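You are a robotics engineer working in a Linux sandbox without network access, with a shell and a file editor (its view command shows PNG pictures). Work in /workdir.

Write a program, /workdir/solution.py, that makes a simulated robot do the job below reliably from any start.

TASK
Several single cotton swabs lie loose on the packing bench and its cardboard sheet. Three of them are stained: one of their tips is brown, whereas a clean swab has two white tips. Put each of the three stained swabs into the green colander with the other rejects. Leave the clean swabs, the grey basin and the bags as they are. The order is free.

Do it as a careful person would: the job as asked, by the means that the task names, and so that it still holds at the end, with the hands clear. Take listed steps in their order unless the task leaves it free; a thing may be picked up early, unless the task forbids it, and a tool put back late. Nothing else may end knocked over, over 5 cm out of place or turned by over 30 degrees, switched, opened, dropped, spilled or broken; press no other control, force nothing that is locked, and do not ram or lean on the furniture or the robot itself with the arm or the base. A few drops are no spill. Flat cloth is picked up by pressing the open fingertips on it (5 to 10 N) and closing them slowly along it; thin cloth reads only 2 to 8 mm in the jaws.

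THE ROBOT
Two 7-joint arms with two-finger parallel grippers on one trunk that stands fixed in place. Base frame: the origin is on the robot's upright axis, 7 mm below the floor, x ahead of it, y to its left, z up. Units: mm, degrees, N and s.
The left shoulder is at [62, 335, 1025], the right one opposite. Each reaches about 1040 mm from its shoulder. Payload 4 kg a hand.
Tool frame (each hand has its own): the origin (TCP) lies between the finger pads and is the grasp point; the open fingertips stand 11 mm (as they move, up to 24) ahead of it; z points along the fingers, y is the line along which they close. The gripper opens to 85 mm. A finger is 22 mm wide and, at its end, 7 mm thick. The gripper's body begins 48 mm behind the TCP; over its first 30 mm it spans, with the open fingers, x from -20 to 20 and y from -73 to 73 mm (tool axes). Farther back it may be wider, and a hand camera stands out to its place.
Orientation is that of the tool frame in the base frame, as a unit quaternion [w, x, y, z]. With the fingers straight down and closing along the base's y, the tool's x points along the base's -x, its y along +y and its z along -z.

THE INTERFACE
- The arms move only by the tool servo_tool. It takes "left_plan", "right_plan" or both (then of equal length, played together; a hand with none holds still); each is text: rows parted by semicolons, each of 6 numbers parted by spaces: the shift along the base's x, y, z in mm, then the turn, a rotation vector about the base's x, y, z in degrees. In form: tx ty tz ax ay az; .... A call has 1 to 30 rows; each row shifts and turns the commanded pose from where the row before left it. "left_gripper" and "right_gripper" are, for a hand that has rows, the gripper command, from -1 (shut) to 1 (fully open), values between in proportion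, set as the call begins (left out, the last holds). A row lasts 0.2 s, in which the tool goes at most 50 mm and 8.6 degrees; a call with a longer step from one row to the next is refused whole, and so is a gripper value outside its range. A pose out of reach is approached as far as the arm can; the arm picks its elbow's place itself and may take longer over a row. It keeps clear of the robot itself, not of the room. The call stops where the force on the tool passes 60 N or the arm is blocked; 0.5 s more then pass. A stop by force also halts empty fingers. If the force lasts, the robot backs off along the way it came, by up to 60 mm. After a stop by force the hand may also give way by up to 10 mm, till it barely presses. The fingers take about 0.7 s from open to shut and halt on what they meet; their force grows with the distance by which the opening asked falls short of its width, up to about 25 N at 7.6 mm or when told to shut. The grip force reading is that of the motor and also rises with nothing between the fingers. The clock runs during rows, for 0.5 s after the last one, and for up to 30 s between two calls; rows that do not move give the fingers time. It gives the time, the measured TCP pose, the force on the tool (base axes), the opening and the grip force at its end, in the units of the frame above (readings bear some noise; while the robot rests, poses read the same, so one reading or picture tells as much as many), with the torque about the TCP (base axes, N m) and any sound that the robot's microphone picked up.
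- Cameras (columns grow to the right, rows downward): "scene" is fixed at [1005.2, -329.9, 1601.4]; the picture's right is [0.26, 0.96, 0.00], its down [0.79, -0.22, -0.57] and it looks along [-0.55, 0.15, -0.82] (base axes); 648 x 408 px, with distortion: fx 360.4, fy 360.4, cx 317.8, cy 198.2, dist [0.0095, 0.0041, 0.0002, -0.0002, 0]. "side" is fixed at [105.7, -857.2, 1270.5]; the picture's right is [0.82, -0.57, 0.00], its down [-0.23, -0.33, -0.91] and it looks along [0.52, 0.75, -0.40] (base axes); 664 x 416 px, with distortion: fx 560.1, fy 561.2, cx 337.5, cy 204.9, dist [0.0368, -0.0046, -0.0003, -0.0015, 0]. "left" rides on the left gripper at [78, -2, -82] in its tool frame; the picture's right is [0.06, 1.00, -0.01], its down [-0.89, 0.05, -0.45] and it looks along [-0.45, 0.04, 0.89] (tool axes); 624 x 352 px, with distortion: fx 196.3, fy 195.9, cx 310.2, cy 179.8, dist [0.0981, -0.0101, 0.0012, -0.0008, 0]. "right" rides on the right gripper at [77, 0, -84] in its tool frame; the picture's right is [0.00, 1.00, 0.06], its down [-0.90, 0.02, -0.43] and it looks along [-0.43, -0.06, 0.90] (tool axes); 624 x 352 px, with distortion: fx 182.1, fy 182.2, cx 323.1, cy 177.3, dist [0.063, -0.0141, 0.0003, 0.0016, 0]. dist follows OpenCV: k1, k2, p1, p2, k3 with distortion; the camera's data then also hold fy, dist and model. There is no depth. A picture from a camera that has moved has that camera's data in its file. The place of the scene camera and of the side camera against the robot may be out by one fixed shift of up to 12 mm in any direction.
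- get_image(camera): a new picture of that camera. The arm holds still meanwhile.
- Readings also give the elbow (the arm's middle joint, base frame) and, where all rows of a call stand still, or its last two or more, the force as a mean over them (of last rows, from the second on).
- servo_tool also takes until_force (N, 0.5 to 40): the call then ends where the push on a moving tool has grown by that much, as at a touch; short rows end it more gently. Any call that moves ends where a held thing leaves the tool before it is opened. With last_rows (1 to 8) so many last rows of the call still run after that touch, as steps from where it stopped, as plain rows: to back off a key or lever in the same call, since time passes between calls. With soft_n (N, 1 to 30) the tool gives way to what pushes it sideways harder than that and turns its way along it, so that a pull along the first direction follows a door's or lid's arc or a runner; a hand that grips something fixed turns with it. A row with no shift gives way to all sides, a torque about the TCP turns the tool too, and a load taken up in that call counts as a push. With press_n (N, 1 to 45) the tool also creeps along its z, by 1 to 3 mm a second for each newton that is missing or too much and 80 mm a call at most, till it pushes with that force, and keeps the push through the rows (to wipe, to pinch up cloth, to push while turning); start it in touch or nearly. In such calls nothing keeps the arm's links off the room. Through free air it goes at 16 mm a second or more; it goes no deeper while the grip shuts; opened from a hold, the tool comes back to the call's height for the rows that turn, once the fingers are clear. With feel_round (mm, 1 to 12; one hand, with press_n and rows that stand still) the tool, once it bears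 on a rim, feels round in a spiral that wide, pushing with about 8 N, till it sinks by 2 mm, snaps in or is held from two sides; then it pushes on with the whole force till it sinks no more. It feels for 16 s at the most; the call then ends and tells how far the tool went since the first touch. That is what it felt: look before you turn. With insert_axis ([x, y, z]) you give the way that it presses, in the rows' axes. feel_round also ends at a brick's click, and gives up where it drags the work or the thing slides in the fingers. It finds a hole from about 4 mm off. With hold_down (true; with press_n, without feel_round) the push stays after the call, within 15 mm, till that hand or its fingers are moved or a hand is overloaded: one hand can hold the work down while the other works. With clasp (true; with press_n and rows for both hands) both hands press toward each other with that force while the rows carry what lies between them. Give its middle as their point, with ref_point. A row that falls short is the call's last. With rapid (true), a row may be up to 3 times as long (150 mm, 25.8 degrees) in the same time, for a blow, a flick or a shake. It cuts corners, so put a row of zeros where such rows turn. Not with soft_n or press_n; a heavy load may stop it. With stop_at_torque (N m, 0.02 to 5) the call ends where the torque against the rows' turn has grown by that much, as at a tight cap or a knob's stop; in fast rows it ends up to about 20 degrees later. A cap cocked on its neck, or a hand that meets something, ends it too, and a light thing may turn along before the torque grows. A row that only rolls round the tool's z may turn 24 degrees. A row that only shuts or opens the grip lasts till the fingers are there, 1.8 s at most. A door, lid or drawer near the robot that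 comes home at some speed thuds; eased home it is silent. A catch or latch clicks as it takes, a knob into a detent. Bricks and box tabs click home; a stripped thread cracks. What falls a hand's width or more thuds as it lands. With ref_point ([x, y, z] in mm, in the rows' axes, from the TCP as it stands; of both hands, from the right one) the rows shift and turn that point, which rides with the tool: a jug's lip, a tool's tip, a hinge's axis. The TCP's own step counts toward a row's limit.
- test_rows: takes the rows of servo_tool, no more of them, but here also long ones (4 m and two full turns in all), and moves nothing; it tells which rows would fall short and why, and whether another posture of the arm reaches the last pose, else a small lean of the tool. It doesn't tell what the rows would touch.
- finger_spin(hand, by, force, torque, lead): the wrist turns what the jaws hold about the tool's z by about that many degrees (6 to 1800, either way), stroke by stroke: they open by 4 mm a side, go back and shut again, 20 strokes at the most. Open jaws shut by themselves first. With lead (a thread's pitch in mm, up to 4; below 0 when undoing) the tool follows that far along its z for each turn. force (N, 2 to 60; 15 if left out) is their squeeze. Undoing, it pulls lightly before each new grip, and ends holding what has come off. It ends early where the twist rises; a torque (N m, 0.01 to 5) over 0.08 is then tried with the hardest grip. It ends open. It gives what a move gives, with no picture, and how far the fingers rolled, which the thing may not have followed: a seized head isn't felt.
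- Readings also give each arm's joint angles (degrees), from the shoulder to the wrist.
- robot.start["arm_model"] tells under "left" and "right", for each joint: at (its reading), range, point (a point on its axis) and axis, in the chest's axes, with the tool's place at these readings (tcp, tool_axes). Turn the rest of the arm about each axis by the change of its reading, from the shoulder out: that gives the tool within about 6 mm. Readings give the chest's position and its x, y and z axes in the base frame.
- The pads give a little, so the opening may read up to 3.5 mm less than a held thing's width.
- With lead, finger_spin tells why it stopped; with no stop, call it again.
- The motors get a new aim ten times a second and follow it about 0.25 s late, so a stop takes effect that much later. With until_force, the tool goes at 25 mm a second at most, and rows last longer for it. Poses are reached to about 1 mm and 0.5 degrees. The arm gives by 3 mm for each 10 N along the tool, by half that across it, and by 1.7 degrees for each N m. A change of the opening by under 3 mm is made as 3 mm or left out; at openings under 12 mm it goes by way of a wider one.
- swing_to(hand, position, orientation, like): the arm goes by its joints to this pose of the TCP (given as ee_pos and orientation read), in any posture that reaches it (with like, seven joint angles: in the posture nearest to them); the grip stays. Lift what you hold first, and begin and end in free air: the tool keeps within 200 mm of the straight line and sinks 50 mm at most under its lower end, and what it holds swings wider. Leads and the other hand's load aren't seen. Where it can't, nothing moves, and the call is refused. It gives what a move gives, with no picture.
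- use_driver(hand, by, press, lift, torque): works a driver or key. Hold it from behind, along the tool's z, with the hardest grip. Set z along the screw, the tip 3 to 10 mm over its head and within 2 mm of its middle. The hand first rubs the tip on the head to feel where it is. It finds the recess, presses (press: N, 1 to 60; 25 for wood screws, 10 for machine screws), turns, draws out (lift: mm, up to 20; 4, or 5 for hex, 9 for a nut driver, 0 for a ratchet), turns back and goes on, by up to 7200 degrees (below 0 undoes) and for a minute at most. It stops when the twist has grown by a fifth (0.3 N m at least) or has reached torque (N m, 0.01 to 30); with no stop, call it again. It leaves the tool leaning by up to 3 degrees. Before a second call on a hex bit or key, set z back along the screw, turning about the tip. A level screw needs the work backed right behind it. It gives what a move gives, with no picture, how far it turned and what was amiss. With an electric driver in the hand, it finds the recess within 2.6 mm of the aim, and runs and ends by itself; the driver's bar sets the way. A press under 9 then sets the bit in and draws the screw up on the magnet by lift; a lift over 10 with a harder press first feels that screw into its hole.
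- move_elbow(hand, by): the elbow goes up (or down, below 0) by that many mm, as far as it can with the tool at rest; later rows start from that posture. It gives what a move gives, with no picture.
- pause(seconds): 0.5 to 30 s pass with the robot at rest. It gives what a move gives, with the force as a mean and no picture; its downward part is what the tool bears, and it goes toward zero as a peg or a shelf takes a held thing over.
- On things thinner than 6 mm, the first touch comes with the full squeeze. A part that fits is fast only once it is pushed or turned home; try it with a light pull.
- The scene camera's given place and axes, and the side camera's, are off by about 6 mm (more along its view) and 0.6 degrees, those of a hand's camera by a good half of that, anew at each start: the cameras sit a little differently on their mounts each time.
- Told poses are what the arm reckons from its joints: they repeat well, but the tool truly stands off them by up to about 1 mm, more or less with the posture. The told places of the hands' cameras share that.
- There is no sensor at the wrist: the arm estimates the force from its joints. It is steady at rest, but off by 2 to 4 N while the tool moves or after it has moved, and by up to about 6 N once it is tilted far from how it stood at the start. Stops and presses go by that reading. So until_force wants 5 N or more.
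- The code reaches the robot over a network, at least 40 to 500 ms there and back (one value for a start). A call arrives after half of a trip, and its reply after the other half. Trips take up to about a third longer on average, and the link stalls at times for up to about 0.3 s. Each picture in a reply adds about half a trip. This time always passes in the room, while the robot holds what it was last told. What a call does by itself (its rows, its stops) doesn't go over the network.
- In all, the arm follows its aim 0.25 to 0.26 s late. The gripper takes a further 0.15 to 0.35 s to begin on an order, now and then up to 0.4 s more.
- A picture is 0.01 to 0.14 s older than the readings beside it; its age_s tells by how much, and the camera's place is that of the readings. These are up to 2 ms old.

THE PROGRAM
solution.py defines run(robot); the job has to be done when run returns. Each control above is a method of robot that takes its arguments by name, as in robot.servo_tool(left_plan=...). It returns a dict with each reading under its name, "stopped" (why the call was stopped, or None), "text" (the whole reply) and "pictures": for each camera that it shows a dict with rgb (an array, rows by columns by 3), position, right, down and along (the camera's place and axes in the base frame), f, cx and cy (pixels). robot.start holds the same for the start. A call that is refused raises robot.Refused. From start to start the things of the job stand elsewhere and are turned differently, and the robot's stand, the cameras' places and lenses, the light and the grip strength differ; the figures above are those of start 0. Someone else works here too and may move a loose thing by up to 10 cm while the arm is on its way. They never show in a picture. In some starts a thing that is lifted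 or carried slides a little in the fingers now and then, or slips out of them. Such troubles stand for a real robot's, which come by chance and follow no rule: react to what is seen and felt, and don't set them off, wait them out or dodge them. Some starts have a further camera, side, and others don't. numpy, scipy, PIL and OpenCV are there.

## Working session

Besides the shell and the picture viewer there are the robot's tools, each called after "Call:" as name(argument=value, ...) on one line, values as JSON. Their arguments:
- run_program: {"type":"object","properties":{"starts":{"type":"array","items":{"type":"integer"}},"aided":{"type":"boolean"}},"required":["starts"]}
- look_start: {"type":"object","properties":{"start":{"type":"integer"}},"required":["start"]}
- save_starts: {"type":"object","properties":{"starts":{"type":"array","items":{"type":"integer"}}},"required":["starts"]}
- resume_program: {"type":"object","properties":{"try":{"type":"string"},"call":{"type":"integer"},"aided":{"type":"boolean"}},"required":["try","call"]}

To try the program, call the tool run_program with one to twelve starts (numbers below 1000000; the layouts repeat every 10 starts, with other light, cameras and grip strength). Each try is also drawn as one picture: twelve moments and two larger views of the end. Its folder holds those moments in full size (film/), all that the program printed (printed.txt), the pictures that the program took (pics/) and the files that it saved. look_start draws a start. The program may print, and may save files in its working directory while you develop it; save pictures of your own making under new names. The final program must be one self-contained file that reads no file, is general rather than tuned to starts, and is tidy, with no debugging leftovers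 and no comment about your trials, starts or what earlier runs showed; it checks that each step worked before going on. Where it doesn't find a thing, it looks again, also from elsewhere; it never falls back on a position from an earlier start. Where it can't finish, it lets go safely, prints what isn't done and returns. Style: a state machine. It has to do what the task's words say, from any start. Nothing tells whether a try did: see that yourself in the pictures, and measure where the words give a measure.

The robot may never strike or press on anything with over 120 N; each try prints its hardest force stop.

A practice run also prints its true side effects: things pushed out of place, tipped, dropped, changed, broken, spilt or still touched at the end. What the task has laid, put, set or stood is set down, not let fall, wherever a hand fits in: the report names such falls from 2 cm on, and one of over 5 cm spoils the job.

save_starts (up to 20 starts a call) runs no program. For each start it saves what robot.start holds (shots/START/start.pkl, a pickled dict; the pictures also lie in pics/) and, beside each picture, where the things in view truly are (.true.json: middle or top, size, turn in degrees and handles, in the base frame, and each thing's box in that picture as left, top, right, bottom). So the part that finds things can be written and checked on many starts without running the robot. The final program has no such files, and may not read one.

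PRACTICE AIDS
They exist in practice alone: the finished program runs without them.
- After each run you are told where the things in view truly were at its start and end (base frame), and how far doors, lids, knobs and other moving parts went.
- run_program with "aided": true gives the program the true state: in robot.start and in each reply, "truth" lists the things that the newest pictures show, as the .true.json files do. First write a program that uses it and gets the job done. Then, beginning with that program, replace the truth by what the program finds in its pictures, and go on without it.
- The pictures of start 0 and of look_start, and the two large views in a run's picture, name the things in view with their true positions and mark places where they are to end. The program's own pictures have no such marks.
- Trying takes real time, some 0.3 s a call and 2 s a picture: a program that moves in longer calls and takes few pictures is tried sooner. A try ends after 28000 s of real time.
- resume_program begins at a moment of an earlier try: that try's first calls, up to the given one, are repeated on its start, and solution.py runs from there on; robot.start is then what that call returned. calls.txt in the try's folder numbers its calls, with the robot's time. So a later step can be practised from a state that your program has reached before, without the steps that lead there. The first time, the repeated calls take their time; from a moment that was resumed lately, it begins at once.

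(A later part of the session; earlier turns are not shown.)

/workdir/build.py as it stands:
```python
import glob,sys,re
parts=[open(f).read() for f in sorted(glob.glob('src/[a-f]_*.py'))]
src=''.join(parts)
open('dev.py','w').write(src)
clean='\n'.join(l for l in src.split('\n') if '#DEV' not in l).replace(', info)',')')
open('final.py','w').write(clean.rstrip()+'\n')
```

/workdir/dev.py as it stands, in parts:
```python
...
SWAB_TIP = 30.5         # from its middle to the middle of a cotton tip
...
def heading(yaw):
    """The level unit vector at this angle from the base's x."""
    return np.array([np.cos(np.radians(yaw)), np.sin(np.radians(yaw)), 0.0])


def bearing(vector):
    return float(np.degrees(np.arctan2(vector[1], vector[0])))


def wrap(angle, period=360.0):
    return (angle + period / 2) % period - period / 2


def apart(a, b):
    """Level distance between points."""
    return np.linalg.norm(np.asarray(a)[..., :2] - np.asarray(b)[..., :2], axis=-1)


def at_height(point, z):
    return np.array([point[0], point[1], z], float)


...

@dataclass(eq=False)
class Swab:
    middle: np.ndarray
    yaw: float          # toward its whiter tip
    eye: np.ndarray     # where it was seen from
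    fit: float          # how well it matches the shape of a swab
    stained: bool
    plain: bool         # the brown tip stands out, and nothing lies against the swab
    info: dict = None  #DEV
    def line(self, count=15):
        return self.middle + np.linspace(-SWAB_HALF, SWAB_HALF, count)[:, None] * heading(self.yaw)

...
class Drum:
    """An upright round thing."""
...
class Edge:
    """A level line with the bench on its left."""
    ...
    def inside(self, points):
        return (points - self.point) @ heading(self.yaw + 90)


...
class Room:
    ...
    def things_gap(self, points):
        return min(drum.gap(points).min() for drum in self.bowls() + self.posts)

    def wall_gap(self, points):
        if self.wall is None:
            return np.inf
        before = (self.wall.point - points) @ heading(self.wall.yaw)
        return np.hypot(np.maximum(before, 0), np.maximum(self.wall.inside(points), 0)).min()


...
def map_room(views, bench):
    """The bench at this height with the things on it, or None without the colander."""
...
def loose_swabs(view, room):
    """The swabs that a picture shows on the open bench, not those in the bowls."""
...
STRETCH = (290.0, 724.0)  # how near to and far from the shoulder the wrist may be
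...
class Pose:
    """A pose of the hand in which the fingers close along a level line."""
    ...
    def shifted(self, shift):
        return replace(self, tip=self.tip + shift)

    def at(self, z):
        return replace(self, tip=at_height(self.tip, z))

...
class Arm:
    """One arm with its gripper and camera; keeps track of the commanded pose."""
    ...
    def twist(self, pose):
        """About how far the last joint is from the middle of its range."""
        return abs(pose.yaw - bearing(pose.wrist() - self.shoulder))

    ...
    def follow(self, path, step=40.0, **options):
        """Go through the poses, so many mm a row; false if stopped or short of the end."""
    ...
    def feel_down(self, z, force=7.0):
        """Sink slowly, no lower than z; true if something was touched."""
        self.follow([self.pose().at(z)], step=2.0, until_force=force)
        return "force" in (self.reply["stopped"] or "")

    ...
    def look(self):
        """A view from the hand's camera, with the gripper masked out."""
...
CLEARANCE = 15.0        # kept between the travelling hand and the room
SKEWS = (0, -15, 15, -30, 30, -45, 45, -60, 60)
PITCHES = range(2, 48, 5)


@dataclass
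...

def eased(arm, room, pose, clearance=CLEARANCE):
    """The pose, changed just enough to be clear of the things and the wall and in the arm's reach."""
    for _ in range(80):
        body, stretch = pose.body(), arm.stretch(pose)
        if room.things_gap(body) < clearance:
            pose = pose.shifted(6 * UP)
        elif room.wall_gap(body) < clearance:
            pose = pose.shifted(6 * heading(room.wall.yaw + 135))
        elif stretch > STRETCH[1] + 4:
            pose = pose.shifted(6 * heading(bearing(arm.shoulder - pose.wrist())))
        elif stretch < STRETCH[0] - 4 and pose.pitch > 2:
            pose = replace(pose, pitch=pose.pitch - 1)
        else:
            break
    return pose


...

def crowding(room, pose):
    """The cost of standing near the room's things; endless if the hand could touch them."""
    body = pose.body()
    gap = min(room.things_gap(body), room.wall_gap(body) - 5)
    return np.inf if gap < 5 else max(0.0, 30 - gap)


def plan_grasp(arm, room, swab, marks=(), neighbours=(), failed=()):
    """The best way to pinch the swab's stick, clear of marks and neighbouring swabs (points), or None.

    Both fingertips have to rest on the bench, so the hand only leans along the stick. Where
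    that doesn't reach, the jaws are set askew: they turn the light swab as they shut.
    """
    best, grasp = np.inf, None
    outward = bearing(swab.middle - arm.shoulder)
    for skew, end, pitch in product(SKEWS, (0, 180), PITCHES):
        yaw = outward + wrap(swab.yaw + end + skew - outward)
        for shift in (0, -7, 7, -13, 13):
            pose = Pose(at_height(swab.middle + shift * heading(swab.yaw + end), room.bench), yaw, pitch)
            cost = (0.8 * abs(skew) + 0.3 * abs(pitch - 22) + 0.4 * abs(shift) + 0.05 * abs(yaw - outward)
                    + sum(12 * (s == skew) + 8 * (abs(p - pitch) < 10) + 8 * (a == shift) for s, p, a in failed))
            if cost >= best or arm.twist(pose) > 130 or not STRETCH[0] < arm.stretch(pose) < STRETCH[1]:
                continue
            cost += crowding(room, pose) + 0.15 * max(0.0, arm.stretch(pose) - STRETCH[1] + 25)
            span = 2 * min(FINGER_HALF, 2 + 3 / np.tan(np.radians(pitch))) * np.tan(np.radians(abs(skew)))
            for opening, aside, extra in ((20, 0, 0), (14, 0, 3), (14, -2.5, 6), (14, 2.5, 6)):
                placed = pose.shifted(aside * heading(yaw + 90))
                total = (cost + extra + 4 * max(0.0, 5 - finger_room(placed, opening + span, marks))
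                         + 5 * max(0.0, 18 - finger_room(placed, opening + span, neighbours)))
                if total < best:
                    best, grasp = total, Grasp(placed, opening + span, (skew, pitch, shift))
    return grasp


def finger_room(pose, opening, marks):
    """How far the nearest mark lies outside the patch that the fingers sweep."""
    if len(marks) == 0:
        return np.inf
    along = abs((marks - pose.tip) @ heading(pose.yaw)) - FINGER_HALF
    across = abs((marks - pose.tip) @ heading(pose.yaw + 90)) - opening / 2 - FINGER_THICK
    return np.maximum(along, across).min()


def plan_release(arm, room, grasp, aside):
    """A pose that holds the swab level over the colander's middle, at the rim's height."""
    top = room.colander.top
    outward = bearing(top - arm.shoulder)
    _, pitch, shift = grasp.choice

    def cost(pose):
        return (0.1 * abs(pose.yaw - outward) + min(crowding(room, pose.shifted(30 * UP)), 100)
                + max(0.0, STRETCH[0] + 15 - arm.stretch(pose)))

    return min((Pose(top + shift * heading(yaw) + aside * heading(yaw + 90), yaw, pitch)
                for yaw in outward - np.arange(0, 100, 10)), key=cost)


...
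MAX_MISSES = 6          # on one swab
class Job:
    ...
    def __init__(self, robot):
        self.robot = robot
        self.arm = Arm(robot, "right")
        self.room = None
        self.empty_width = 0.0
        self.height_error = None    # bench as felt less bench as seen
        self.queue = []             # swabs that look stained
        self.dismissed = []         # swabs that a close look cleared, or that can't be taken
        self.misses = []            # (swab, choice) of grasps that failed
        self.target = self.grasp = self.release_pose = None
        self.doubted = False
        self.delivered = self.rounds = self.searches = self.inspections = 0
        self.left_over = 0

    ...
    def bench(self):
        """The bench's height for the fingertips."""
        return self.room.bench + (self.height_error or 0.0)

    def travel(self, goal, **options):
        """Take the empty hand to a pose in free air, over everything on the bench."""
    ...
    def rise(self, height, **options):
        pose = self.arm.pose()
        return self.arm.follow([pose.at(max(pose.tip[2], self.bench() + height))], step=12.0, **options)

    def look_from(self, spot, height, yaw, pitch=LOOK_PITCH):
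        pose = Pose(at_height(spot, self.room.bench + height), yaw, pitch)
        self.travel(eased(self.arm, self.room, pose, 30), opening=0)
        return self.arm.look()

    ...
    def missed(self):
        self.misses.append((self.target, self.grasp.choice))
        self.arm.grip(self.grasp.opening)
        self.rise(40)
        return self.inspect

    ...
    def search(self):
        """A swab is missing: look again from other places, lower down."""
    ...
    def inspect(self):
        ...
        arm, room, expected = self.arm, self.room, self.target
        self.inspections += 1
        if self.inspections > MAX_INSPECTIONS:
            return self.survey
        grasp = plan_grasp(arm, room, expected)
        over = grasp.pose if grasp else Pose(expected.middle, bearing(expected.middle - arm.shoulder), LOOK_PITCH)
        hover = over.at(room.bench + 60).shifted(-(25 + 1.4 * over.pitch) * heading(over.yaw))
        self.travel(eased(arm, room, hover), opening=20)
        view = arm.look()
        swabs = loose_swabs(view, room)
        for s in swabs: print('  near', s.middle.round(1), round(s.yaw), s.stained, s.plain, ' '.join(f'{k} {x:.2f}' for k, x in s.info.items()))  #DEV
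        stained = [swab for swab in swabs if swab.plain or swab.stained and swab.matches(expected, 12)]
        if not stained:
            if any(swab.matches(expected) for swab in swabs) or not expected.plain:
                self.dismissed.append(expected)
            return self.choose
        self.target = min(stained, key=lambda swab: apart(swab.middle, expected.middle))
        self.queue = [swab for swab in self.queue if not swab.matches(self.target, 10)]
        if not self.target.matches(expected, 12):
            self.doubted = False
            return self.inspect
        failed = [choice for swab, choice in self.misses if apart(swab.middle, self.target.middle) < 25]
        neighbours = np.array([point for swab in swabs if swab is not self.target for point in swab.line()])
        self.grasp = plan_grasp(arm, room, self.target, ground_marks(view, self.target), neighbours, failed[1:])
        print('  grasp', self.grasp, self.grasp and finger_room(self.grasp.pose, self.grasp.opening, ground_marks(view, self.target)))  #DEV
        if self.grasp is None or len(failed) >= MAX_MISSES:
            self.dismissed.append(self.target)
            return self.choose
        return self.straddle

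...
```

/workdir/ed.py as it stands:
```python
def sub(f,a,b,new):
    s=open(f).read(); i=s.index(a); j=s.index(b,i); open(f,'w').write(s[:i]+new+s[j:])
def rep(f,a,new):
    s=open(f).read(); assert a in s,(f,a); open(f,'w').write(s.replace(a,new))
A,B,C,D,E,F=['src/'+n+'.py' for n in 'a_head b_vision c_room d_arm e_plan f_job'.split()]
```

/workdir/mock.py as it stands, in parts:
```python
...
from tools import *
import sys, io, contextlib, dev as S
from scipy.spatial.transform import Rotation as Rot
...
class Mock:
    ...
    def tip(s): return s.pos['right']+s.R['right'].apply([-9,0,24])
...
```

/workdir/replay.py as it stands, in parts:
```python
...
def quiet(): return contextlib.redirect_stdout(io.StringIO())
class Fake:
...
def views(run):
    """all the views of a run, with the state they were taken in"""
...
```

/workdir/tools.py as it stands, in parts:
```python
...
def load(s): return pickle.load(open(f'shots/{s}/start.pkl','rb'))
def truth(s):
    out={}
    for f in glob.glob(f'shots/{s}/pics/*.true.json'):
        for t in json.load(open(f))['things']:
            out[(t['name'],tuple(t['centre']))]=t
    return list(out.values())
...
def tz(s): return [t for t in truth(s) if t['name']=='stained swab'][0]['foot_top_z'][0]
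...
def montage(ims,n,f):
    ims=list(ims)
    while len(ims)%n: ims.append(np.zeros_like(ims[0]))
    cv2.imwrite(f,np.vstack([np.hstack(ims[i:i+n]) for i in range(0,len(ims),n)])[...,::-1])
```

```bash
cd /workdir && cat > t6.py <<'E'
from replay import *
from collections import Counter
arm=S.Arm(Fake(),'right'); r=np.random.default_rng(0); S.SKEWS=(0,)
TR={k:([t for t in truth(k) if t['name']=='colander'][0],tz(k)) for k in (0,1,2,3,4,6,7,8,9)}
n=0
for i in range(400):
    k=(0,1,2,3,4,6,7,8,9)[i%9]
    c,z=TR[k]; o=np.array([*c['centre'][:2],z])+[*r.normal(0,8,2),0]; a=c['yaw']; u,v=S.heading(a),S.heading(a+90)
    P=lambda U,V:o+U*u+V*v
    room=S.Room(z,S.Drum(o+[0,0,58],76),S.Drum(P(150,105)+[0,0,72],105),S.Edge(P(735,-112),a),[S.Drum(P(313,278)+[0,0,102],24)])
    U,V=r.uniform(470,690),r.uniform(-65,145)
    s=S.Swab(P(U,V),r.uniform(0,360),o,1,True,True)
    if not S.plan_grasp(arm,room,s):
        n+=1; out=S.bearing(s.middle-arm.shoulder); rel=S.wrap(s.yaw-out,180)
        t=next((t for t in range(0,90,5) if S.plan_grasp(arm,room,S.Swab(s.middle,s.yaw-np.sign(rel)*t,o,1,1,1))),None)
        d=next((d for d in range(0,200,10) if S.plan_grasp(arm,room,S.Swab(s.middle-d*S.heading(out),s.yaw,o,1,1,1))),None)
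        room.wall=None
        print(round(U),round(V),'dist',round(S.apart(s.middle,arm.shoulder)),'rel',round(rel),'turn',t,'drag',d,'wall' if S.plan_grasp(arm,room,s) else '',end=' | ' if n%3 else '\n')
print(n)
E
python3 t6.py; python3 -c "
from tools import *
m=load(0)['arm_model']['right']
for k in m: print(k,np.round(m[k],2).tolist())"
```

```text
686 79 dist 803 rel 63 turn 20 drag 40  | 666 131 dist 895 rel -54 turn 15 drag 60  | 675 -41 dist 822 rel 87 turn 50 drag 100 
684 122 dist 846 rel -59 turn 10 drag 30  | 646 129 dist 807 rel -79 turn 20 drag 80  | 675 -56 dist 758 rel -82 turn 10 drag 30 
683 53 dist 860 rel -90 turn 45 drag 140  | 648 53 dist 871 rel -78 turn 35 drag 140  | 578 140 dist 774 rel -81 turn 15 drag 50 
681 129 dist 954 rel 85 turn 70 drag None  | 501 76 dist 750 rel 79 turn 5 drag 20  | 574 127 dist 830 rel 87 turn 35 drag 110 
489 84 dist 748 rel -90 turn 15 drag 30  | 649 144 dist 900 rel -58 turn 25 drag 90  | 668 7 dist 857 rel 86 turn 40 drag 140 
622 127 dist 856 rel -73 turn 25 drag 100  | 623 58 dist 738 rel 89 turn 15 drag 20  | 653 72 dist 821 rel -84 turn 30 drag 100 
640 40 dist 786 rel 72 turn 15 drag 40  | 642 117 dist 909 rel -72 turn 40 drag 150  | 636 37 dist 758 rel 83 turn 20 drag 30 
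635 -31 dist 764 rel 72 turn 10 drag 20  | 645 5 dist 811 rel -79 turn 20 drag 80  | 613 -7 dist 739 rel -79 turn 5 drag 10 
478 142 dist 764 rel -74 turn 5 drag 20  | 656 3 dist 791 rel 60 turn 5 drag 10 wall | 689 115 dist 904 rel 39 turn 5 drag 10 
617 96 dist 833 rel -66 turn 15 drag 50  | 608 39 dist 797 rel 76 turn 15 drag 60  | 591 129 dist 884 rel -67 turn 25 drag 110 
612 126 dist 802 rel -72 turn 15 drag 50  | 593 97 dist 801 rel 79 turn 20 drag 70  | 658 -43 dist 770 rel -73 turn 5 drag 20 
486 78 dist 739 rel -82 turn 5 drag 10  | 660 91 dist 802 rel 79 turn 30 drag 70  | 673 125 dist 933 rel -75 turn 50 drag 190 
682 88 dist 867 rel -87 turn 40 drag 150  | 588 76 dist 751 rel 79 turn 5 drag 20  | 659 95 dist 870 rel -61 turn 15 drag 70 
500 105 dist 761 rel -75 turn 5 drag 20  | 498 31 dist 735 rel -88 turn 10 drag 20  | 579 103 dist 824 rel -81 turn 25 drag 100 
617 124 dist 847 rel -86 turn 35 drag 130  | 690 -48 dist 794 rel 82 turn 60 drag 70  | 528 74 dist 762 rel -82 turn 15 drag 40 
672 85 dist 856 rel -55 turn 10 drag 30  | 659 -62 dist 764 rel 78 turn 20 drag 30  | 648 57 dist 870 rel 72 turn 25 drag 110 
682 -64 dist 789 rel 33 turn 5 drag 10 wall | 666 31 dist 771 rel -73 turn 5 drag 20  | 577 111 dist 811 rel 63 turn 5 drag 20 
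519 126 dist 779 rel -83 turn 20 drag 50  | 603 126 dist 887 rel -60 turn 20 drag 80  | 671 -33 dist 782 rel 75 turn 20 drag 50 
597 121 dist 835 rel 64 turn 10 drag 50  | 679 47 dist 899 rel 51 turn 15 drag 50  | 531 50 dist 748 rel -78 turn 5 drag 10 
678 19 dist 845 rel 80 turn 30 drag 120  | 497 99 dist 773 rel 69 turn 5 drag 10  | 651 -27 dist 781 rel 71 turn 10 drag 30 
586 136 dist 854 rel -67 turn 20 drag 80  | 519 109 dist 731 rel 85 turn 5 drag 10  | 475 143 dist 746 rel -82 turn 10 drag 20 
588 -39 dist 762 rel 79 turn 10 drag 30  | 64
at [29.9, 28.16, 65.22, 92.76, -26.19, 76.13, -140.78]
range [[-175.0, 175.0], [-126.0, 126.0], [-175.0, 175.0], [2.0, 145.0], [-175.0, 175.0], [-117.0, 117.0], [-175.0, 175.0]]
point [[60.0, -330.0, -128.4], [62.7, -334.7, 0.0], [151.9, -290.7, 185.5], [241.1, -236.3, 368.2], [401.0, -359.3, 315.4], [480.8, -424.2, 290.0], [480.9, -424.0, 122.6]]
axis [[0.0, 0.0, 1.0], [-0.5, 0.87, 0.0], [-0.41, -0.24, -0.88], [0.48, 0.76, -0.43], [-0.75, 0.61, 0.24], [0.63, 0.78, -0.0], [0.0, 0.0, 1.0]]Traceback (most recent call last):
  File "<string>", line 4, in <module>
    for k in m: print(k,np.round(m[k],2).tolist())
                        ~~~~~~~~^^^^^^^^
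    return _wrapfunc(a, 'round', decimals=decimals, out=out)
    return _wrapit(obj, method, *args, **kwds)
    result = getattr(arr, method)(*args, **kwds)
numpy._core._exceptions._UFuncOutputCastingError: Cannot cast ufunc 'multiply' output from dtype('float64') to dtype('bool') with casting rule 'same_kind'
```

```bash
cd /workdir && python3 - <<'E'
from ed import *
rep(E,"""SKEWS = (0, -15, 15, -30, 30, -45, 45, -60, 60)
PITCHES = range(2, 48, 5)
""","""PITCHES = range(2, 48, 5)
NUDGE_RADIUS = 56.0     # from the tip that a swab turns about to the fingers that sweep it round
""")
sub(E,"@dataclass\nclass Grasp:","def eased(",'''@dataclass
class Grasp:
    pose: Pose
    opening: float
    shift: float        # how far ahead of its middle the swab is pinched


''')
sub(E,"def crowding(","def finger_room(",'''def crowding(room, pose):
    """The cost of standing near the room's things; endless if the hand could touch them."""
    body = pose.body()
    gap = min(room.things_gap(body), room.wall_gap(body) - 5)
    return np.inf if gap < 5 else max(0.0, 30 - gap)


def strain(arm, room, pose):
    """The cost of working in a pose; endless if it is out of reach or too near the room."""
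    stretch = arm.stretch(pose)
    if arm.twist(pose) > 130 or not STRETCH[0] < stretch < STRETCH[1]:
        return np.inf
    return crowding(room, pose) + 0.15 * max(0.0, stretch - STRETCH[1] + 25)


def plan_grasp(arm, room, swab, marks=(), neighbours=(), failed=()):
    """The best way to pinch the swab's stick, clear of marks and neighbouring swabs (points), or None.

    Both fingertips have to rest on the bench, so the hand only leans along the stick.
    """
    best, grasp = np.inf, None
    outward = bearing(swab.middle - arm.shoulder)
    for end, pitch, shift in product((0, 180), PITCHES, (0, -7, 7, -13, 13)):
        yaw = outward + wrap(swab.yaw + end - outward)
        pose = Pose(at_height(swab.middle + shift * heading(yaw), room.bench), yaw, pitch)
        cost = (strain(arm, room, pose) + 0.3 * abs(pitch - 22) + 0.4 * abs(shift) + 0.05 * abs(yaw - outward)
                + sum(8 * (abs(miss.pose.pitch - pitch) < 10) + 8 * (miss.shift == shift) for miss in failed))
        if cost >= best:
            continue
        for opening, aside, extra in ((20, 0, 0), (14, 0, 3), (14, -2.5, 6), (14, 2.5, 6)):
            placed = pose.shifted(aside * heading(yaw + 90))
            total = (cost + extra + 4 * max(0.0, 5 - finger_room(placed, opening, marks))
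                     + 5 * max(0.0, 18 - finger_room(placed, opening, neighbours)))
            if total < best:
                best, grasp = total, Grasp(placed, opening, shift)
    return grasp


def plan_nudge(arm, room, swab, neighbours):
    """A stroke of the shut fingertips that turns the swab toward a lie in which it can be pinched, or None."""
    best, stroke = np.inf, None
    outward = bearing(swab.middle - arm.shoulder)
    for way, sense in product((swab.yaw, swab.yaw + 180), (-1, 1)):
        pivot = at_height(swab.middle - SWAB_TIP * heading(way), room.bench)
        lies = (replace(swab, middle=pivot + SWAB_TIP * heading(yaw), yaw=yaw)
                for yaw in way + sense * np.arange(10, 91, 10))
        turn = next((abs(lie.yaw - way) for lie in lies if plan_grasp(arm, room, lie)), None)
        if turn is None:
            continue
        yaws = way + sense * np.arange(-20, min(turn, 40) + 25, 10)
        swept = np.array([pivot + radius * heading(yaw) for yaw in yaws for radius in (0, 25, 50, 70)])
        free = min([edge.inside(swept).min() for edge in room.edges]
                   + [apart(swept, point).min() for point in neighbours], default=np.inf)
        if free < 5:
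            continue
        for aside, pitch in product((0, -20, 20, -40, 40), PITCHES[3:]):
            poses = [Pose(pivot + NUDGE_RADIUS * heading(yaw), outward + aside, pitch) for yaw in yaws[:-2]]
            cost = (max(strain(arm, room, pose) for pose in poses) + max(0.0, 40 - free)
                    + 0.3 * turn + 0.4 * pitch + 0.1 * abs(aside))
            if cost < best:
                best, stroke = cost, poses
    return stroke


''')
rep(E,"    _, pitch, shift = grasp.choice\n","")
rep(E,"Pose(top + shift * heading(yaw) + aside * heading(yaw + 90), yaw, pitch)","Pose(top + grasp.shift * heading(yaw) + aside * heading(yaw + 90), yaw, grasp.pose.pitch)")
rep(F,"# (swab, choice) of grasps that failed","# (swab, grasp) of the pinches that failed")
rep(F,"self.target = self.grasp = self.release_pose = None","self.target = self.grasp = self.stroke = self.release_pose = None")
rep(F,"self.misses.append((self.target, self.grasp.choice))","self.misses.append((self.target, self.grasp))")
rep(F,"failed = [choice for swab, choice in self.misses","failed = [grasp for swab, grasp in self.misses")
sub(F,"        if self.grasp is None or len(failed) >= MAX_MISSES:","        view = arm.look()\n        found = measure_swab",'''        if self.grasp and len(failed) < MAX_MISSES:
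            return self.straddle
        self.stroke = None if self.grasp else plan_nudge(arm, room, self.target, neighbours)
        if self.stroke:
            return self.nudge
        self.dismissed.append(self.target)
        return self.choose

    def nudge(self):
        """The swab lies crosswise at the end of the arm's reach: sweep one end round, then look again."""
        arm, start = self.arm, self.stroke[0]
        print('  stroke', start, self.stroke[-1], len(self.stroke))  #DEV
        if self.touch_down(start, opening=0):
            z = arm.pose().tip[2] + 0.5
            arm.follow([pose.at(z) for pose in self.stroke[1:]], step=3.5, until_force=12.0)
        self.rise(40)
        return self.inspect

    def straddle(self):
        """Set the open fingers on the bench either side of the stick, and see that it still lies there."""
        arm, swab = self.arm, self.target
        if not self.touch_down(self.grasp.pose, self.grasp.opening):
            return self.missed()
''')
rep(F,"    def look_from(self",'''    def touch_down(self, pose, opening):
        """Set the fingertips on the bench, the last part by feel; true if they rest on it."""
        above, below = (28, 35) if self.height_error is None else (14, 14)
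        return (self.travel(pose.at(self.bench() + above + 26), opening=opening)
                and self.arm.follow([pose.at(self.bench() + above)], step=14.0)
                and self.arm.feel_down(self.bench() - below))

    def look_from(self''')
E
python3 build.py && sed -i "s/l.split('choice=')\[-1\]\[:19\] for l in o.split('\\\\n') if 'grasp' in l/l.split('pitch=')[-1][:2].replace('  ','-') if 'grasp' in l else 'N'+l.split('pitch=')[-1] for l in o.split('\\\\n') if 'grasp' in l or 'stroke' in l/" mock.py && grep -c "stroke" mock.py
cat > t6.py <<'E'
from replay import *
from collections import Counter
import time
arm=S.Arm(Fake(),'right'); r=np.random.default_rng(0)
TR={k:([t for t in truth(k) if t['name']=='colander'][0],tz(k)) for k in (0,1,2,3,4,6,7,8,9)}
C=Counter(); T=[]
for i in range(500):
    k=(0,1,2,3,4,6,7,8,9)[i%9]
    c,z=TR[k]; o=np.array([*c['centre'][:2],z])+[*r.normal(0,8,2),0]; a=c['yaw']; u,v=S.heading(a),S.heading(a+90)
    P=lambda U,V:o+U*u+V*v
    room=S.Room(z,S.Drum(o+[0,0,58],76),S.Drum(P(150,105)+[0,0,72],105),S.Edge(P(735,-112),a),[S.Drum(P(313,278)+[0,0,102],24)],[S.Edge(P(0,-110),a)])
    U,V=r.uniform(470,690),r.uniform(-65,145)
    s=S.Swab(P(U,V),r.uniform(0,360),o,1,True,True)
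    while 1:
        n=S.Swab(P(r.uniform(470,690),r.uniform(-65,145)),r.uniform(0,360),o,1,0,0)
        if S.apart(n.middle,s.middle)>75: break
    if not S.plan_grasp(arm,room,s):
        t=time.time(); st=S.plan_nudge(arm,room,s,n.line()); T.append(time.time()-t)
        C[st and (st[0].pitch)]+=1
        if not st: print(round(U),round(V),round(S.apart(s.middle,arm.shoulder)),round(S.wrap(s.yaw-S.bearing(s.middle-arm.shoulder),180)),round(S.apart(n.middle,s.middle)))
print(C,max(T))
E
python3 t6.py
```

```text
1
Counter({17: 38, 22: 15, 32: 15, 27: 12, 47: 5, 37: 5, 42: 1}) 0.36423468589782715
```

```bash
cd /workdir && cat > nudgetest.py <<'E'


TRUE_STRETCH = STRETCH


class NudgeJob(Job):
    ready = ()

    def straddle(self):
        global STRETCH
        arm, room, swab = self.arm, self.room, self.target
        if self.delivered in self.ready or self.delivered == 0:
            return super().straddle()
        outward = bearing(swab.middle - arm.shoulder)
        rel = wrap(swab.yaw - outward, 180)
        self.setups = getattr(self, 'setups', 0) + 1
        if abs(rel) < 68 and self.setups < 5:
            way, sense = outward + rel, np.sign(rel) if abs(rel) > 25 else -1
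            pivot = at_height(swab.middle - SWAB_TIP * heading(way), room.bench)
            for pitch in PITCHES[3:]:
                self.stroke = [Pose(pivot + NUDGE_RADIUS * heading(way + sense * t), outward, pitch) for t in np.arange(-20, min(40, 80 - sense * rel) + 1, 10)]
                if max(strain(arm, room, p) for p in self.stroke) < np.inf:
                    print('SETUP', rel)
                    return self.nudge
        self.ready, self.setups = self.ready + (self.delivered,), 0
        pitch = [0, 27, 42][self.delivered] + (5 if room.colander.top[1] > 50 else 0)
        if apart(swab.middle, arm.shoulder) < 800:
            STRETCH = (STRETCH[0], min(STRETCH[1], arm.stretch(Pose(swab.middle, outward, pitch)) + 18))
        print('READY', rel, STRETCH)
        return self.inspect

    def carry(self):
        global STRETCH
        STRETCH = TRUE_STRETCH
        return super().carry()

    def choose(self):
        global STRETCH
        STRETCH = TRUE_STRETCH
        return super().choose()

    def survey(self):
        return self.report if self.delivered >= 3 or self.rounds else super().survey()


def run(robot):
    np.set_printoptions(precision=1, suppress=True, legacy='1.25', linewidth=200)
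    NudgeJob(robot).run()
    print(' ' * 2200)
E
cat dev.py nudgetest.py > solution.py; sed 's/dev as S/solution as S/' mock.py > /tmp/mock2.py; cp /tmp/mock2.py mock2.py; OMP_NUM_THREADS=1 python3 mock2.py 0 2 '' | cut -c1-400
```

```text
0  done 2 [] gap [36. 83.] t 586 323 Not done ['22', '22', 'N17) 7', '22', 'N17) 7', '22', 'N17) 7', '22', 'N17) 7', '22', '32', '-', 'N32) 7', '-', 'N32) 7', '-', 'N32) 7', '-', 'N32) 7', '-', 'N32) 7', '-', 'N32) 7', '-', 'N32) 7', '-', 'N32) 7', '-', 'N32) 7', '-', 'N32) 7', '-', 'N32) 7', '-', 'N32) 7', '-', 'N32) 7', '-', 'N32) 7', '-', 'N32) 7', '-', 'N32) 7', '-', 'N32) 7', '-', 'N32) 7', '
1  done 3 [] gap [36. 18.] t 214 122 Not done ['22', '22', 'N17) 7', '22', 'N17) 7', '22', 'N17) 7', '22', 'N17) 7', '22', '32', '22', 'N17) 7', '22', 'N17) 7', '22', 'N17) 7', '22', 'N17) 7', '22', '47']
```

Call:
run_program(starts=[82,83,89])

```text
start 82: the program ran to its end; ended at 263 s after 112 calls; force stops 0; side effects: none; picture: runs/010_start82/film.png
truly, at the start (base frame, mm): stained swab middle [814.0, -486.0, 717.0], turned -1.0 degrees; colander middle [356.0, 11.0, 746.0], turned -49.0 degrees; stained swab middle [751.0, -248.0, 717.0], turned 21.0 degrees; stained swab middle [572.0, -314.0, 717.0], turned 64.0 degrees; cotton swab middle [566.0, 5.0, 773.0], turned -163.0 degrees; cotton swab middle [508.0, 8.0, 771.0], turned -156.0 degrees; cotton swab middle [590.0, -26.0, 778.0], turned -51.0 degrees; cotton swab middle [575.0, -3.0, 771.0], turned -173.0 degrees; cotton swab middle [594.0, -24.0, 777.0], turned -50.0 degrees; cotton swab middle [551.0, -2.0, 768.0], turned 50.0 degrees; cotton swab middle [535.0, 11.0, 766.0], turned 34.0 degrees; cotton swab middle [611.0,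 7.0, 773.0], turned 118.0 degrees; cotton swab middle [558.0, -5.0, 767.0], turned 49.0 degrees; cotton swab middle [528.0, -17.0, 769.0], turned -15.0 degrees; cotton swab middle [525.0, -24.0, 770.0], turned -11.0 degrees; cotton swab middle [483.0, -22.0, 774.0], turned -80.0 degrees
truly, at the end (base frame, mm): stained swab middle [357.0, 13.0, 763.0], turned 13.0 degrees; colander middle [356.0, 11.0, 746.0], turned -49.0 degrees; stained swab middle [361.0, 4.0, 762.0], turned 29.0 degrees; stained swab middle [359.0, 10.0, 761.0], turned 50.0 degrees; lopsided swab middle [355.0, 32.0, 758.0], turned 75.0 degrees; lopsided swab middle [367.0, 18.0, 757.0], turned 95.0 degrees; lopsided swab middle [365.0, 1.0, 755.0], turned 130.0 degrees; lopsided swab middle [345.0, 27.0, 755.0], turned 119.0 degrees; lopsided swab middle [352.0, -6.0, 753.0], turned 72.0 degrees; lopsided swab middle [362.0, 5.0, 755.0], turned -35.0 degrees; one-tipped swab middle [355.0, 34.0, 749.0], turned 18.0 degrees; one-tipped swab middle [334.0, 30.0, 752.0], turned 50.0 degrees; lopsided swab middle [324.0, 6.0, 753.0], turned -64.0 degrees; lopsided swab middle [320.0, 0.0, 752.0], turned 110.0 degrees; lopsided swab middle [376.0, 32.0, 756.0], turned -10.0 degrees; lopsided swab middle [379.0, 24.0, 754.0], turned 108.0 degrees
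truly, parts that move: packing scale tare button slides from 0 (shut) to 2 (open) mm: -0 at the start, -0 to -0 on the way, -0 at the end
2.9] [-0.4 -0.  -0.6] 14.1 [-2.6, -1.3, 3.7] [49, 56, -42, 131, -72, -78, 15]  
    262.4 right True [345.7  16.3 847.8] [-0.4 -0.4 -0.8] 14.1 [-1.6, -1.0, 1.0] [46, 47, -46, 130, -80, -75, 23]  
STATE choose
STATE survey
STATE report
Not done: 3 stained swab(s) could not be put into the colander.

start 83: the program ran to its end; ended at 234 s after 118 calls; force stops 0; side effects: none; picture: runs/010_start83/film.png
truly, at the start (base frame, mm): stained swab middle [912.0, -358.0, 723.0], turned -10.0 degrees; colander middle [414.0, 19.0, 752.0], turned -50.0 degrees; stained swab middle [804.0, -249.0, 723.0], turned 20.0 degrees; stained swab middle [623.0, -308.0, 723.0], turned 50.0 degrees; cotton swab middle [566.0, 13.0, 777.0], turned -157.0 degrees; cotton swab middle [541.0, -17.0, 780.0], turned -82.0 degrees; cotton swab middle [571.0, -6.0, 773.0], turned -41.0 degrees; cotton swab middle [594.0, 15.0, 772.0], turned 33.0 degrees; cotton swab middle [589.0, 29.0, 769.0], turned -164.0 degrees; one-tipped swab middle [576.0, -42.0, 778.0], turned -23.0 degrees; cotton swab middle [582.0, -19.0, 776.0], turned -12.0 degrees; cotton swab middle [586.0, -13.0, 775.0], turned -16.0 degrees; cotton swab middle [625.0, 8.0, 779.0], turned -164.0 degrees; cotton swab middle [584.0, 22.0, 768.0], turned -169.0 degrees; cotton swab middle [580.0, 19.0, 768.0], turned -171.0 degrees; cotton swab middle [583.0, 9.0, 770.0], turned -157.0 degrees
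truly, at the end (base frame, mm): stained swab middle [890.0, -449.0, 723.0], turned -19.0 degrees; colander middle [414.0, 19.0, 752.0], turned -50.0 degrees; stained swab middle [426.0, 13.0, 769.0], turned 43.0 degrees; stained swab middle [417.0, 17.0, 768.0], turned 49.0 degrees; cotton swab middle [458.0, -124.0, 734.0], turned -32.0 degrees; cotton swab middle [462.0, -118.0, 737.0], turned -32.0 degrees; cotton swab middle [468.0, -111.0, 743.0], turned -32.0 degrees; cotton swab middle [461.0, -120.0, 733.0], turned -32.0 degrees; cotton swab middle [465.0, -112.0, 739.0], turned -32.0 degrees; cotton swab middle [458.0, -123.0, 730.0], turned -32.0 degrees; cotton swab middle [464.0, -114.0, 735.0], turned -32.0 degrees; cotton swab middle [471.0, -106.0, 744.0], turned -32.0 degrees; cotton swab middle [469.0, -108.0, 740.0], turned -32.0 degrees; cotton swab middle [462.0, -120.0, 728.0], turned -32.0 degrees; cotton swab middle [467.0, -109.0, 736.0], turned -32.0 degrees; cotton swab middle [473.0, -101.0, 744.0], turned -32.0 degrees
truly, parts that move: packing scale tare button slides from 0 (shut) to 2 (open) mm: -0 at the start, -0 to -0 on the way, -0 at the end
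STATE inspect
    234.0 right True [ 415.6 -155.4  814.5] [-1.  -0.2 -0.5] 20.1 [-2.0, 2.2, 0.5] [74, 38, 44, 121, -9, 25, -73]  
    LOOK [415.6, -155.4, 814.5] [0.069, 0.913, -0.36, 0.181] 20.1
STATE choose
STATE survey
STATE report
Not done: 1 stained swab(s) could not be put into the colander.

start 89: the program ran to its end; ended at 329 s after 151 calls; force stops 0; side effects: none; picture: runs/010_start89/film.png
truly, at the start (base frame, mm): stained swab middle [800.0, -187.0, 726.0], turned 169.0 degrees; colander middle [408.0, 83.0, 755.0], turned -41.0 degrees; stained swab middle [836.0, -117.0, 726.0], turned 29.0 degrees; stained swab middle [700.0, -197.0, 726.0], turned 84.0 degrees; cotton swab middle [559.0, 103.0, 780.0], turned -148.0 degrees; cotton swab middle [539.0, 69.0, 783.0], turned -72.0 degrees; cotton swab middle [578.0, 122.0, 772.0], turned -155.0 degrees; cotton swab middle [586.0, 108.0, 775.0], turned 42.0 degrees; cotton swab middle [575.0, 114.0, 771.0], turned -160.0 degrees; cotton swab middle [571.0, 111.0, 771.0], turned -162.0 degrees; cotton swab middle [572.0, 117.0, 769.0], turned -157.0 degrees; cotton swab middle [567.0, 84.0, 776.0], turned -31.0 degrees; cotton swab middle [576.0, 101.0, 772.0], turned -148.0 degrees; cotton swab middle [568.0, 87.0, 773.0], turned -24.0 degrees; cotton swab middle [617.0, 107.0, 782.0], turned -155.0 degrees; cotton swab middle [574.0, 99.0, 770.0], turned -107.0 degrees
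truly, at the end (base frame, mm): stained swab middle [415.0, 77.0, 771.0], turned -129.0 degrees; colander middle [408.0, 83.0, 755.0], turned -41.0 degrees; stained swab middle [405.0, 83.0, 771.0], turned 29.0 degrees; stained swab middle [410.0, 80.0, 770.0], turned 53.0 degrees; lopsided swab middle [418.0, 75.0, 764.0], turned 138.0 degrees; lopsided swab middle [404.0, 104.0, 768.0], turned 83.0 degrees; lopsided swab middle [418.0, 92.0, 766.0], turned 104.0 degrees; lopsided swab middle [406.0, 67.0, 762.0], turned 81.0 degrees; lopsided swab middle [395.0, 97.0, 764.0], turned 127.0 degrees; lopsided swab middle [377.0, 74.0, 762.0], turned -55.0 degrees; lopsided swab middle [414.0, 78.0, 764.0], turned -27.0 degrees; lopsided swab middle [374.0, 67.0, 761.0], turned 118.0 degrees; one-tipped swab middle [383.0, 99.0, 761.0], turned 59.0 degrees; one-tipped swab middle [403.0, 106.0, 758.0], turned 26.0 degrees; lopsided swab middle [402.0, 81.0, 758.0], turned -1.0 degrees; lopsided swab middle [407.0, 57.0, 758.0], turned 148.0 degrees
80.8 802.9] [-0.4 -0.3 -0.1] 14.0 [1.8, -3.6, 3.9] [44, 45, -9, 134, -7, -46, 9]  
    328.3 right True [395.2  80.4 857.7] [-0.4 -0.7  0.2] 14.0 [0.4, -3.8, 4.9] [44, 34, -9, 133, -9, -35, 10]  
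STATE choose
STATE survey
STATE report
Not done: 1 stained swab(s) could not be put into the colander.
```

```bash
cd /workdir && cp dev.py solution.py && cat > brief2.py <<'E'
import sys,re,glob
for r in sys.argv[1:]:
    print('\n==',r); n=0; f=sorted(glob.glob(r+'/pics/*_right.png'))[1:]
    for l in open(r+'/printed.txt'):
        if l.startswith('STATE'):
            st=l.split()[1]; k=0
            if st in('inspect','survey'): print('\n'+st[:3],end=' ')
            if st=='lay': print('LAY',end=' ')
        if 'LOOK' in l:
            if st=='inspect': print(f[n][-13:-10],end=' ')
            n+=1
        m=re.match(r'  (near|seen) \[ *(\S+) +(\S+) .*?\] (\S+) True (\w)',l)
        if m and st!='measure_room': print(f'({float(m[2]):.0f},{float(m[3]):.0f},{(int(m[4])+90)%180-90}{m[5]})',end=' ')
        if l.startswith(('SETUP','READY')): print(l[:5],end=' ')
        if l.startswith('  grasp'): print('g'+(re.search(r'pitch=(\d+)',l)[1] if 'pitch' in l else '-'),end=' ')
        if l.startswith('  stroke'): print('N',re.findall(r'\[ *(\d+)\.\d* *, *(-?\d+)',l),'p'+re.search(r'pitch=(\d+)',l)[1],'turn',(int(l.split()[-1])-3)*10,end=' ')
        if l.startswith('  between'): print('b'+('None' if 'None' in l else re.search(r'\[(.*?), +\S+ *\]',l)[1]),end=' ')
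        m=re.match(r'\s+[\d.]+ right (\w+) \[.*?\] (\[.*?\]) (\S+) (\[.*?\]) \[.*?\](.*)',l)
        if m:
            k+=1
            if st=='pinch' and k==1: print('w',m[3],end=' ')
            if m[1]=='False' and not(st in('nudge','straddle') and k==3): print('!',st,k,m[2],m[5][:75],end=' ')
E
python3 brief2.py runs/010_* | tr -d "'"
```

```text
== runs/010_start82

ins 027 (812,-484,1T) (571,-316,65T) g22 b0.4, 0.9 w 1.9 LAY 
ins 045 (814,-486,-1T) (750,-249,22T) g22 SETUP N [(762, -222), (774, -277)] p17 turn 40 
ins 054 (814,-486,-1T) (764,-281,21T) 
ins 056 (813,-485,1T) (763,-282,21T) g22 SETUP N [(777, -255), (787, -310)] p17 turn 40 
ins 065 (813,-485,1T) (775,-313,23T) 
ins 067 (812,-486,-1T) (776,-314,22T) g22 SETUP N [(789, -287), (801, -342)] p17 turn 40 
ins 076 (813,-486,-1T) (789,-344,23T) 
ins 079 (812,-485,0T) (790,-344,23T) g22 SETUP N [(802, -318), (815, -372)] p17 turn 40 
ins 087 (812,-486,0T) (802,-376,23T) 
ins 090 (813,-486,0T) (803,-377,22T) g22 READY 
ins 092 (813,-485,-1T) (801,-377,23T) g32 b2.8, 1.2 w 1.9 LAY 
ins 111 (812,-487,-1T) g22 SETUP N [(834, -468), (823, -523)] p17 turn 40 
ins 119 (810,-518,0T) 
ins 121 (810,-518,0T) g22 READY 
ins 123 (811,-518,0T) g47 b 1., -1. w 1.9 LAY 
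sur 
== runs/010_start83

ins 027 (624,-307,50T) g22 b0., 0. w 1.9 LAY 
ins 045 (913,-357,-10T) (805,-248,20T) g22 SETUP N [(819, -222), (829, -278)] p17 turn 40 
ins 054 (913,-356,-10T) (812,-278,19T) 
ins 056 (913,-357,-10T) (811,-279,19T) g22 SETUP N [(825, -253), (834, -308)] p17 turn 40 
ins 065 (913,-356,-10T) (821,-309,18T) 
ins 067 (913,-357,-10T) (820,-310,18T) g22 SETUP N [(835, -284), (843, -339)] p17 turn 40 
ins 076 (912,-357,-9T) (819,-324,18T) 
ins 078 (912,-357,-10T) (818,-324,19T) g22 SETUP N [(833, -298), (842, -353)] p17 turn 40 
ins 087 (912,-356,-9T) (822,-349,19T) 
ins 089 (822,-349,19T) (913,-357,-9T) g22 READY 
ins 091 (911,-357,-9T) (821,-349,19T) g32 b1.9, 0.7 w 1.9 LAY 
ins 109 (912,-358,-9T) g27 SETUP N [(936, -342), (918, -395)] p32 turn 40 
ins 117 (903,-405,-13T) 
ins 119 (903,-404,-13T) g27 SETUP N [(928, -390), (906, -442)] p32 turn 40 
ins 127 
sur (458,-194,-43F) 
ins 145 
sur 
== runs/010_start89

ins 027 (700,-196,84T) (800,-185,-11T) g22 b0., 0. w 2.0 LAY 
ins 045 (838,-116,30T) g22 SETUP N [(847, -88), (866, -141)] p22 turn 40 
ins 054 
ins 056 (802,-188,-11T) (848,-156,9T) g22 SETUP N [(827, -173), (807, -225)] p17 turn 40 
ins 065 (792,-234,-14T) (848,-156,9T) 
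ins 067 (792,-234,-14T) (848,-156,8T) g22 SETUP N [(818, -220), (795, -271)] p17 turn 40 
ins 077 (780,-279,-16T) (848,-156,7T) 
ins 079 (780,-279,-16T) (848,-156,7T) g22 SETUP N [(806, -266), (781, -316)] p17 turn 40 
ins 087 (766,-323,-19T) (848,-156,7T) 
ins 090 (766,-323,-19T) (848,-156,7T) g22 READY 
ins 092 (765,-323,-19T) (847,-155,7T) g37 b-0.9,  0.3 w 2.0 LAY 
sur (847,-155,10T) (848,-155,10T) (847,-157,7F) 
ins 124 (848,-155,9T) g22 SETUP N [(867, -132), (866, -188)] p22 turn 40 
ins 133 (854,-199,5T) 
ins 135 (853,-199,5T) g22 SETUP N [(873, -178), (868, -233)] p22 turn 40 
ins 143 (856,-246,2T) 
ins 145 (856,-245,1T) g22 SETUP N [(877, -225), (868, -281)] p22 turn 40 
ins 153 (856,-294,-1T) 
ins 155 (855,-294,-2T) g22 SETUP N [(878, -275), (866, -330)] p22 turn 40 
ins 163 (853,-338,-5T) 
ins 165 (853,-338,-5T) g22 READY 
ins 168 (851,-337,-5T) g47 b-0.1, -1.  w 2.0 LAY 
sur 
```

```bash
cd /workdir && python3 -c "
from replay import *
ims=[]
for run,ns in (('runs/010_start83',('119','127')),('runs/010_start89',('054','056'))):
    V,b=views(run); M=[v for v in V if v.state=='measure_room']
    with quiet(): room=S.map_room(M,b)
    for v in V:
        if v.file[-13:-10] in ns or v.state=='survey' and '83' in run:
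            for s in S.loose_swabs(v,room):
                if s.middle[0]>750: print(v.file[-13:-10],s.middle.round(),round(s.yaw),s.stained,s.plain,' '.join(f'{k} {x:.2f}' for k,x in s.info.items()))
            if v.state!='survey': ims.append(cv2.resize(v.rgb[80:240,220:420],None,fx=3.5,fy=3.5,interpolation=cv2.INTER_CUBIC))
montage(ims,2,'m.png')"
```

```text
119 [ 903. -405.  731.] 167 True True wood 0.26 shine 0.44 over 0.01 tan 0.23 c0 0.02 c1 0.02 dB 0.73 dR 0.40 yel 0.28 rg 0.11 out 0.26
140 [ 846. -435.  731.] 157 False False wood 0.20 shine 0.36 over 0.00 tan 0.17 c0 0.01 c1 0.06 dB 0.19 dR -0.01 yel 0.06 rg 0.03 out 0.33
142 [ 844. -435.  731.] 156 False False wood 0.23 shine 0.46 over 0.00 tan 0.17 c0 0.02 c1 0.03 dB 0.15 dR 0.00 yel 0.04 rg 0.03 out 0.35
054 [ 948. -262.  730.] -74 False False wood 0.30 shine 0.45 over 0.00 tan 0.17 c0 0.02 c1 0.03 dB 0.01 dR -0.12 yel -0.00 rg 0.01 out 0.50
056 [ 802. -188.  730.] -11 True True wood 0.20 shine 0.35 over 0.00 tan 0.17 c0 0.02 c1 0.02 dB 0.69 dR 0.51 yel 0.24 rg 0.12 out 0.30
056 [ 848. -156.  730.] -171 True True wood 0.18 shine 0.28 over 0.00 tan 0.18 c0 0.02 c1 0.02 dB 0.57 dR 0.28 yel 0.23 rg 0.10 out 0.29
```

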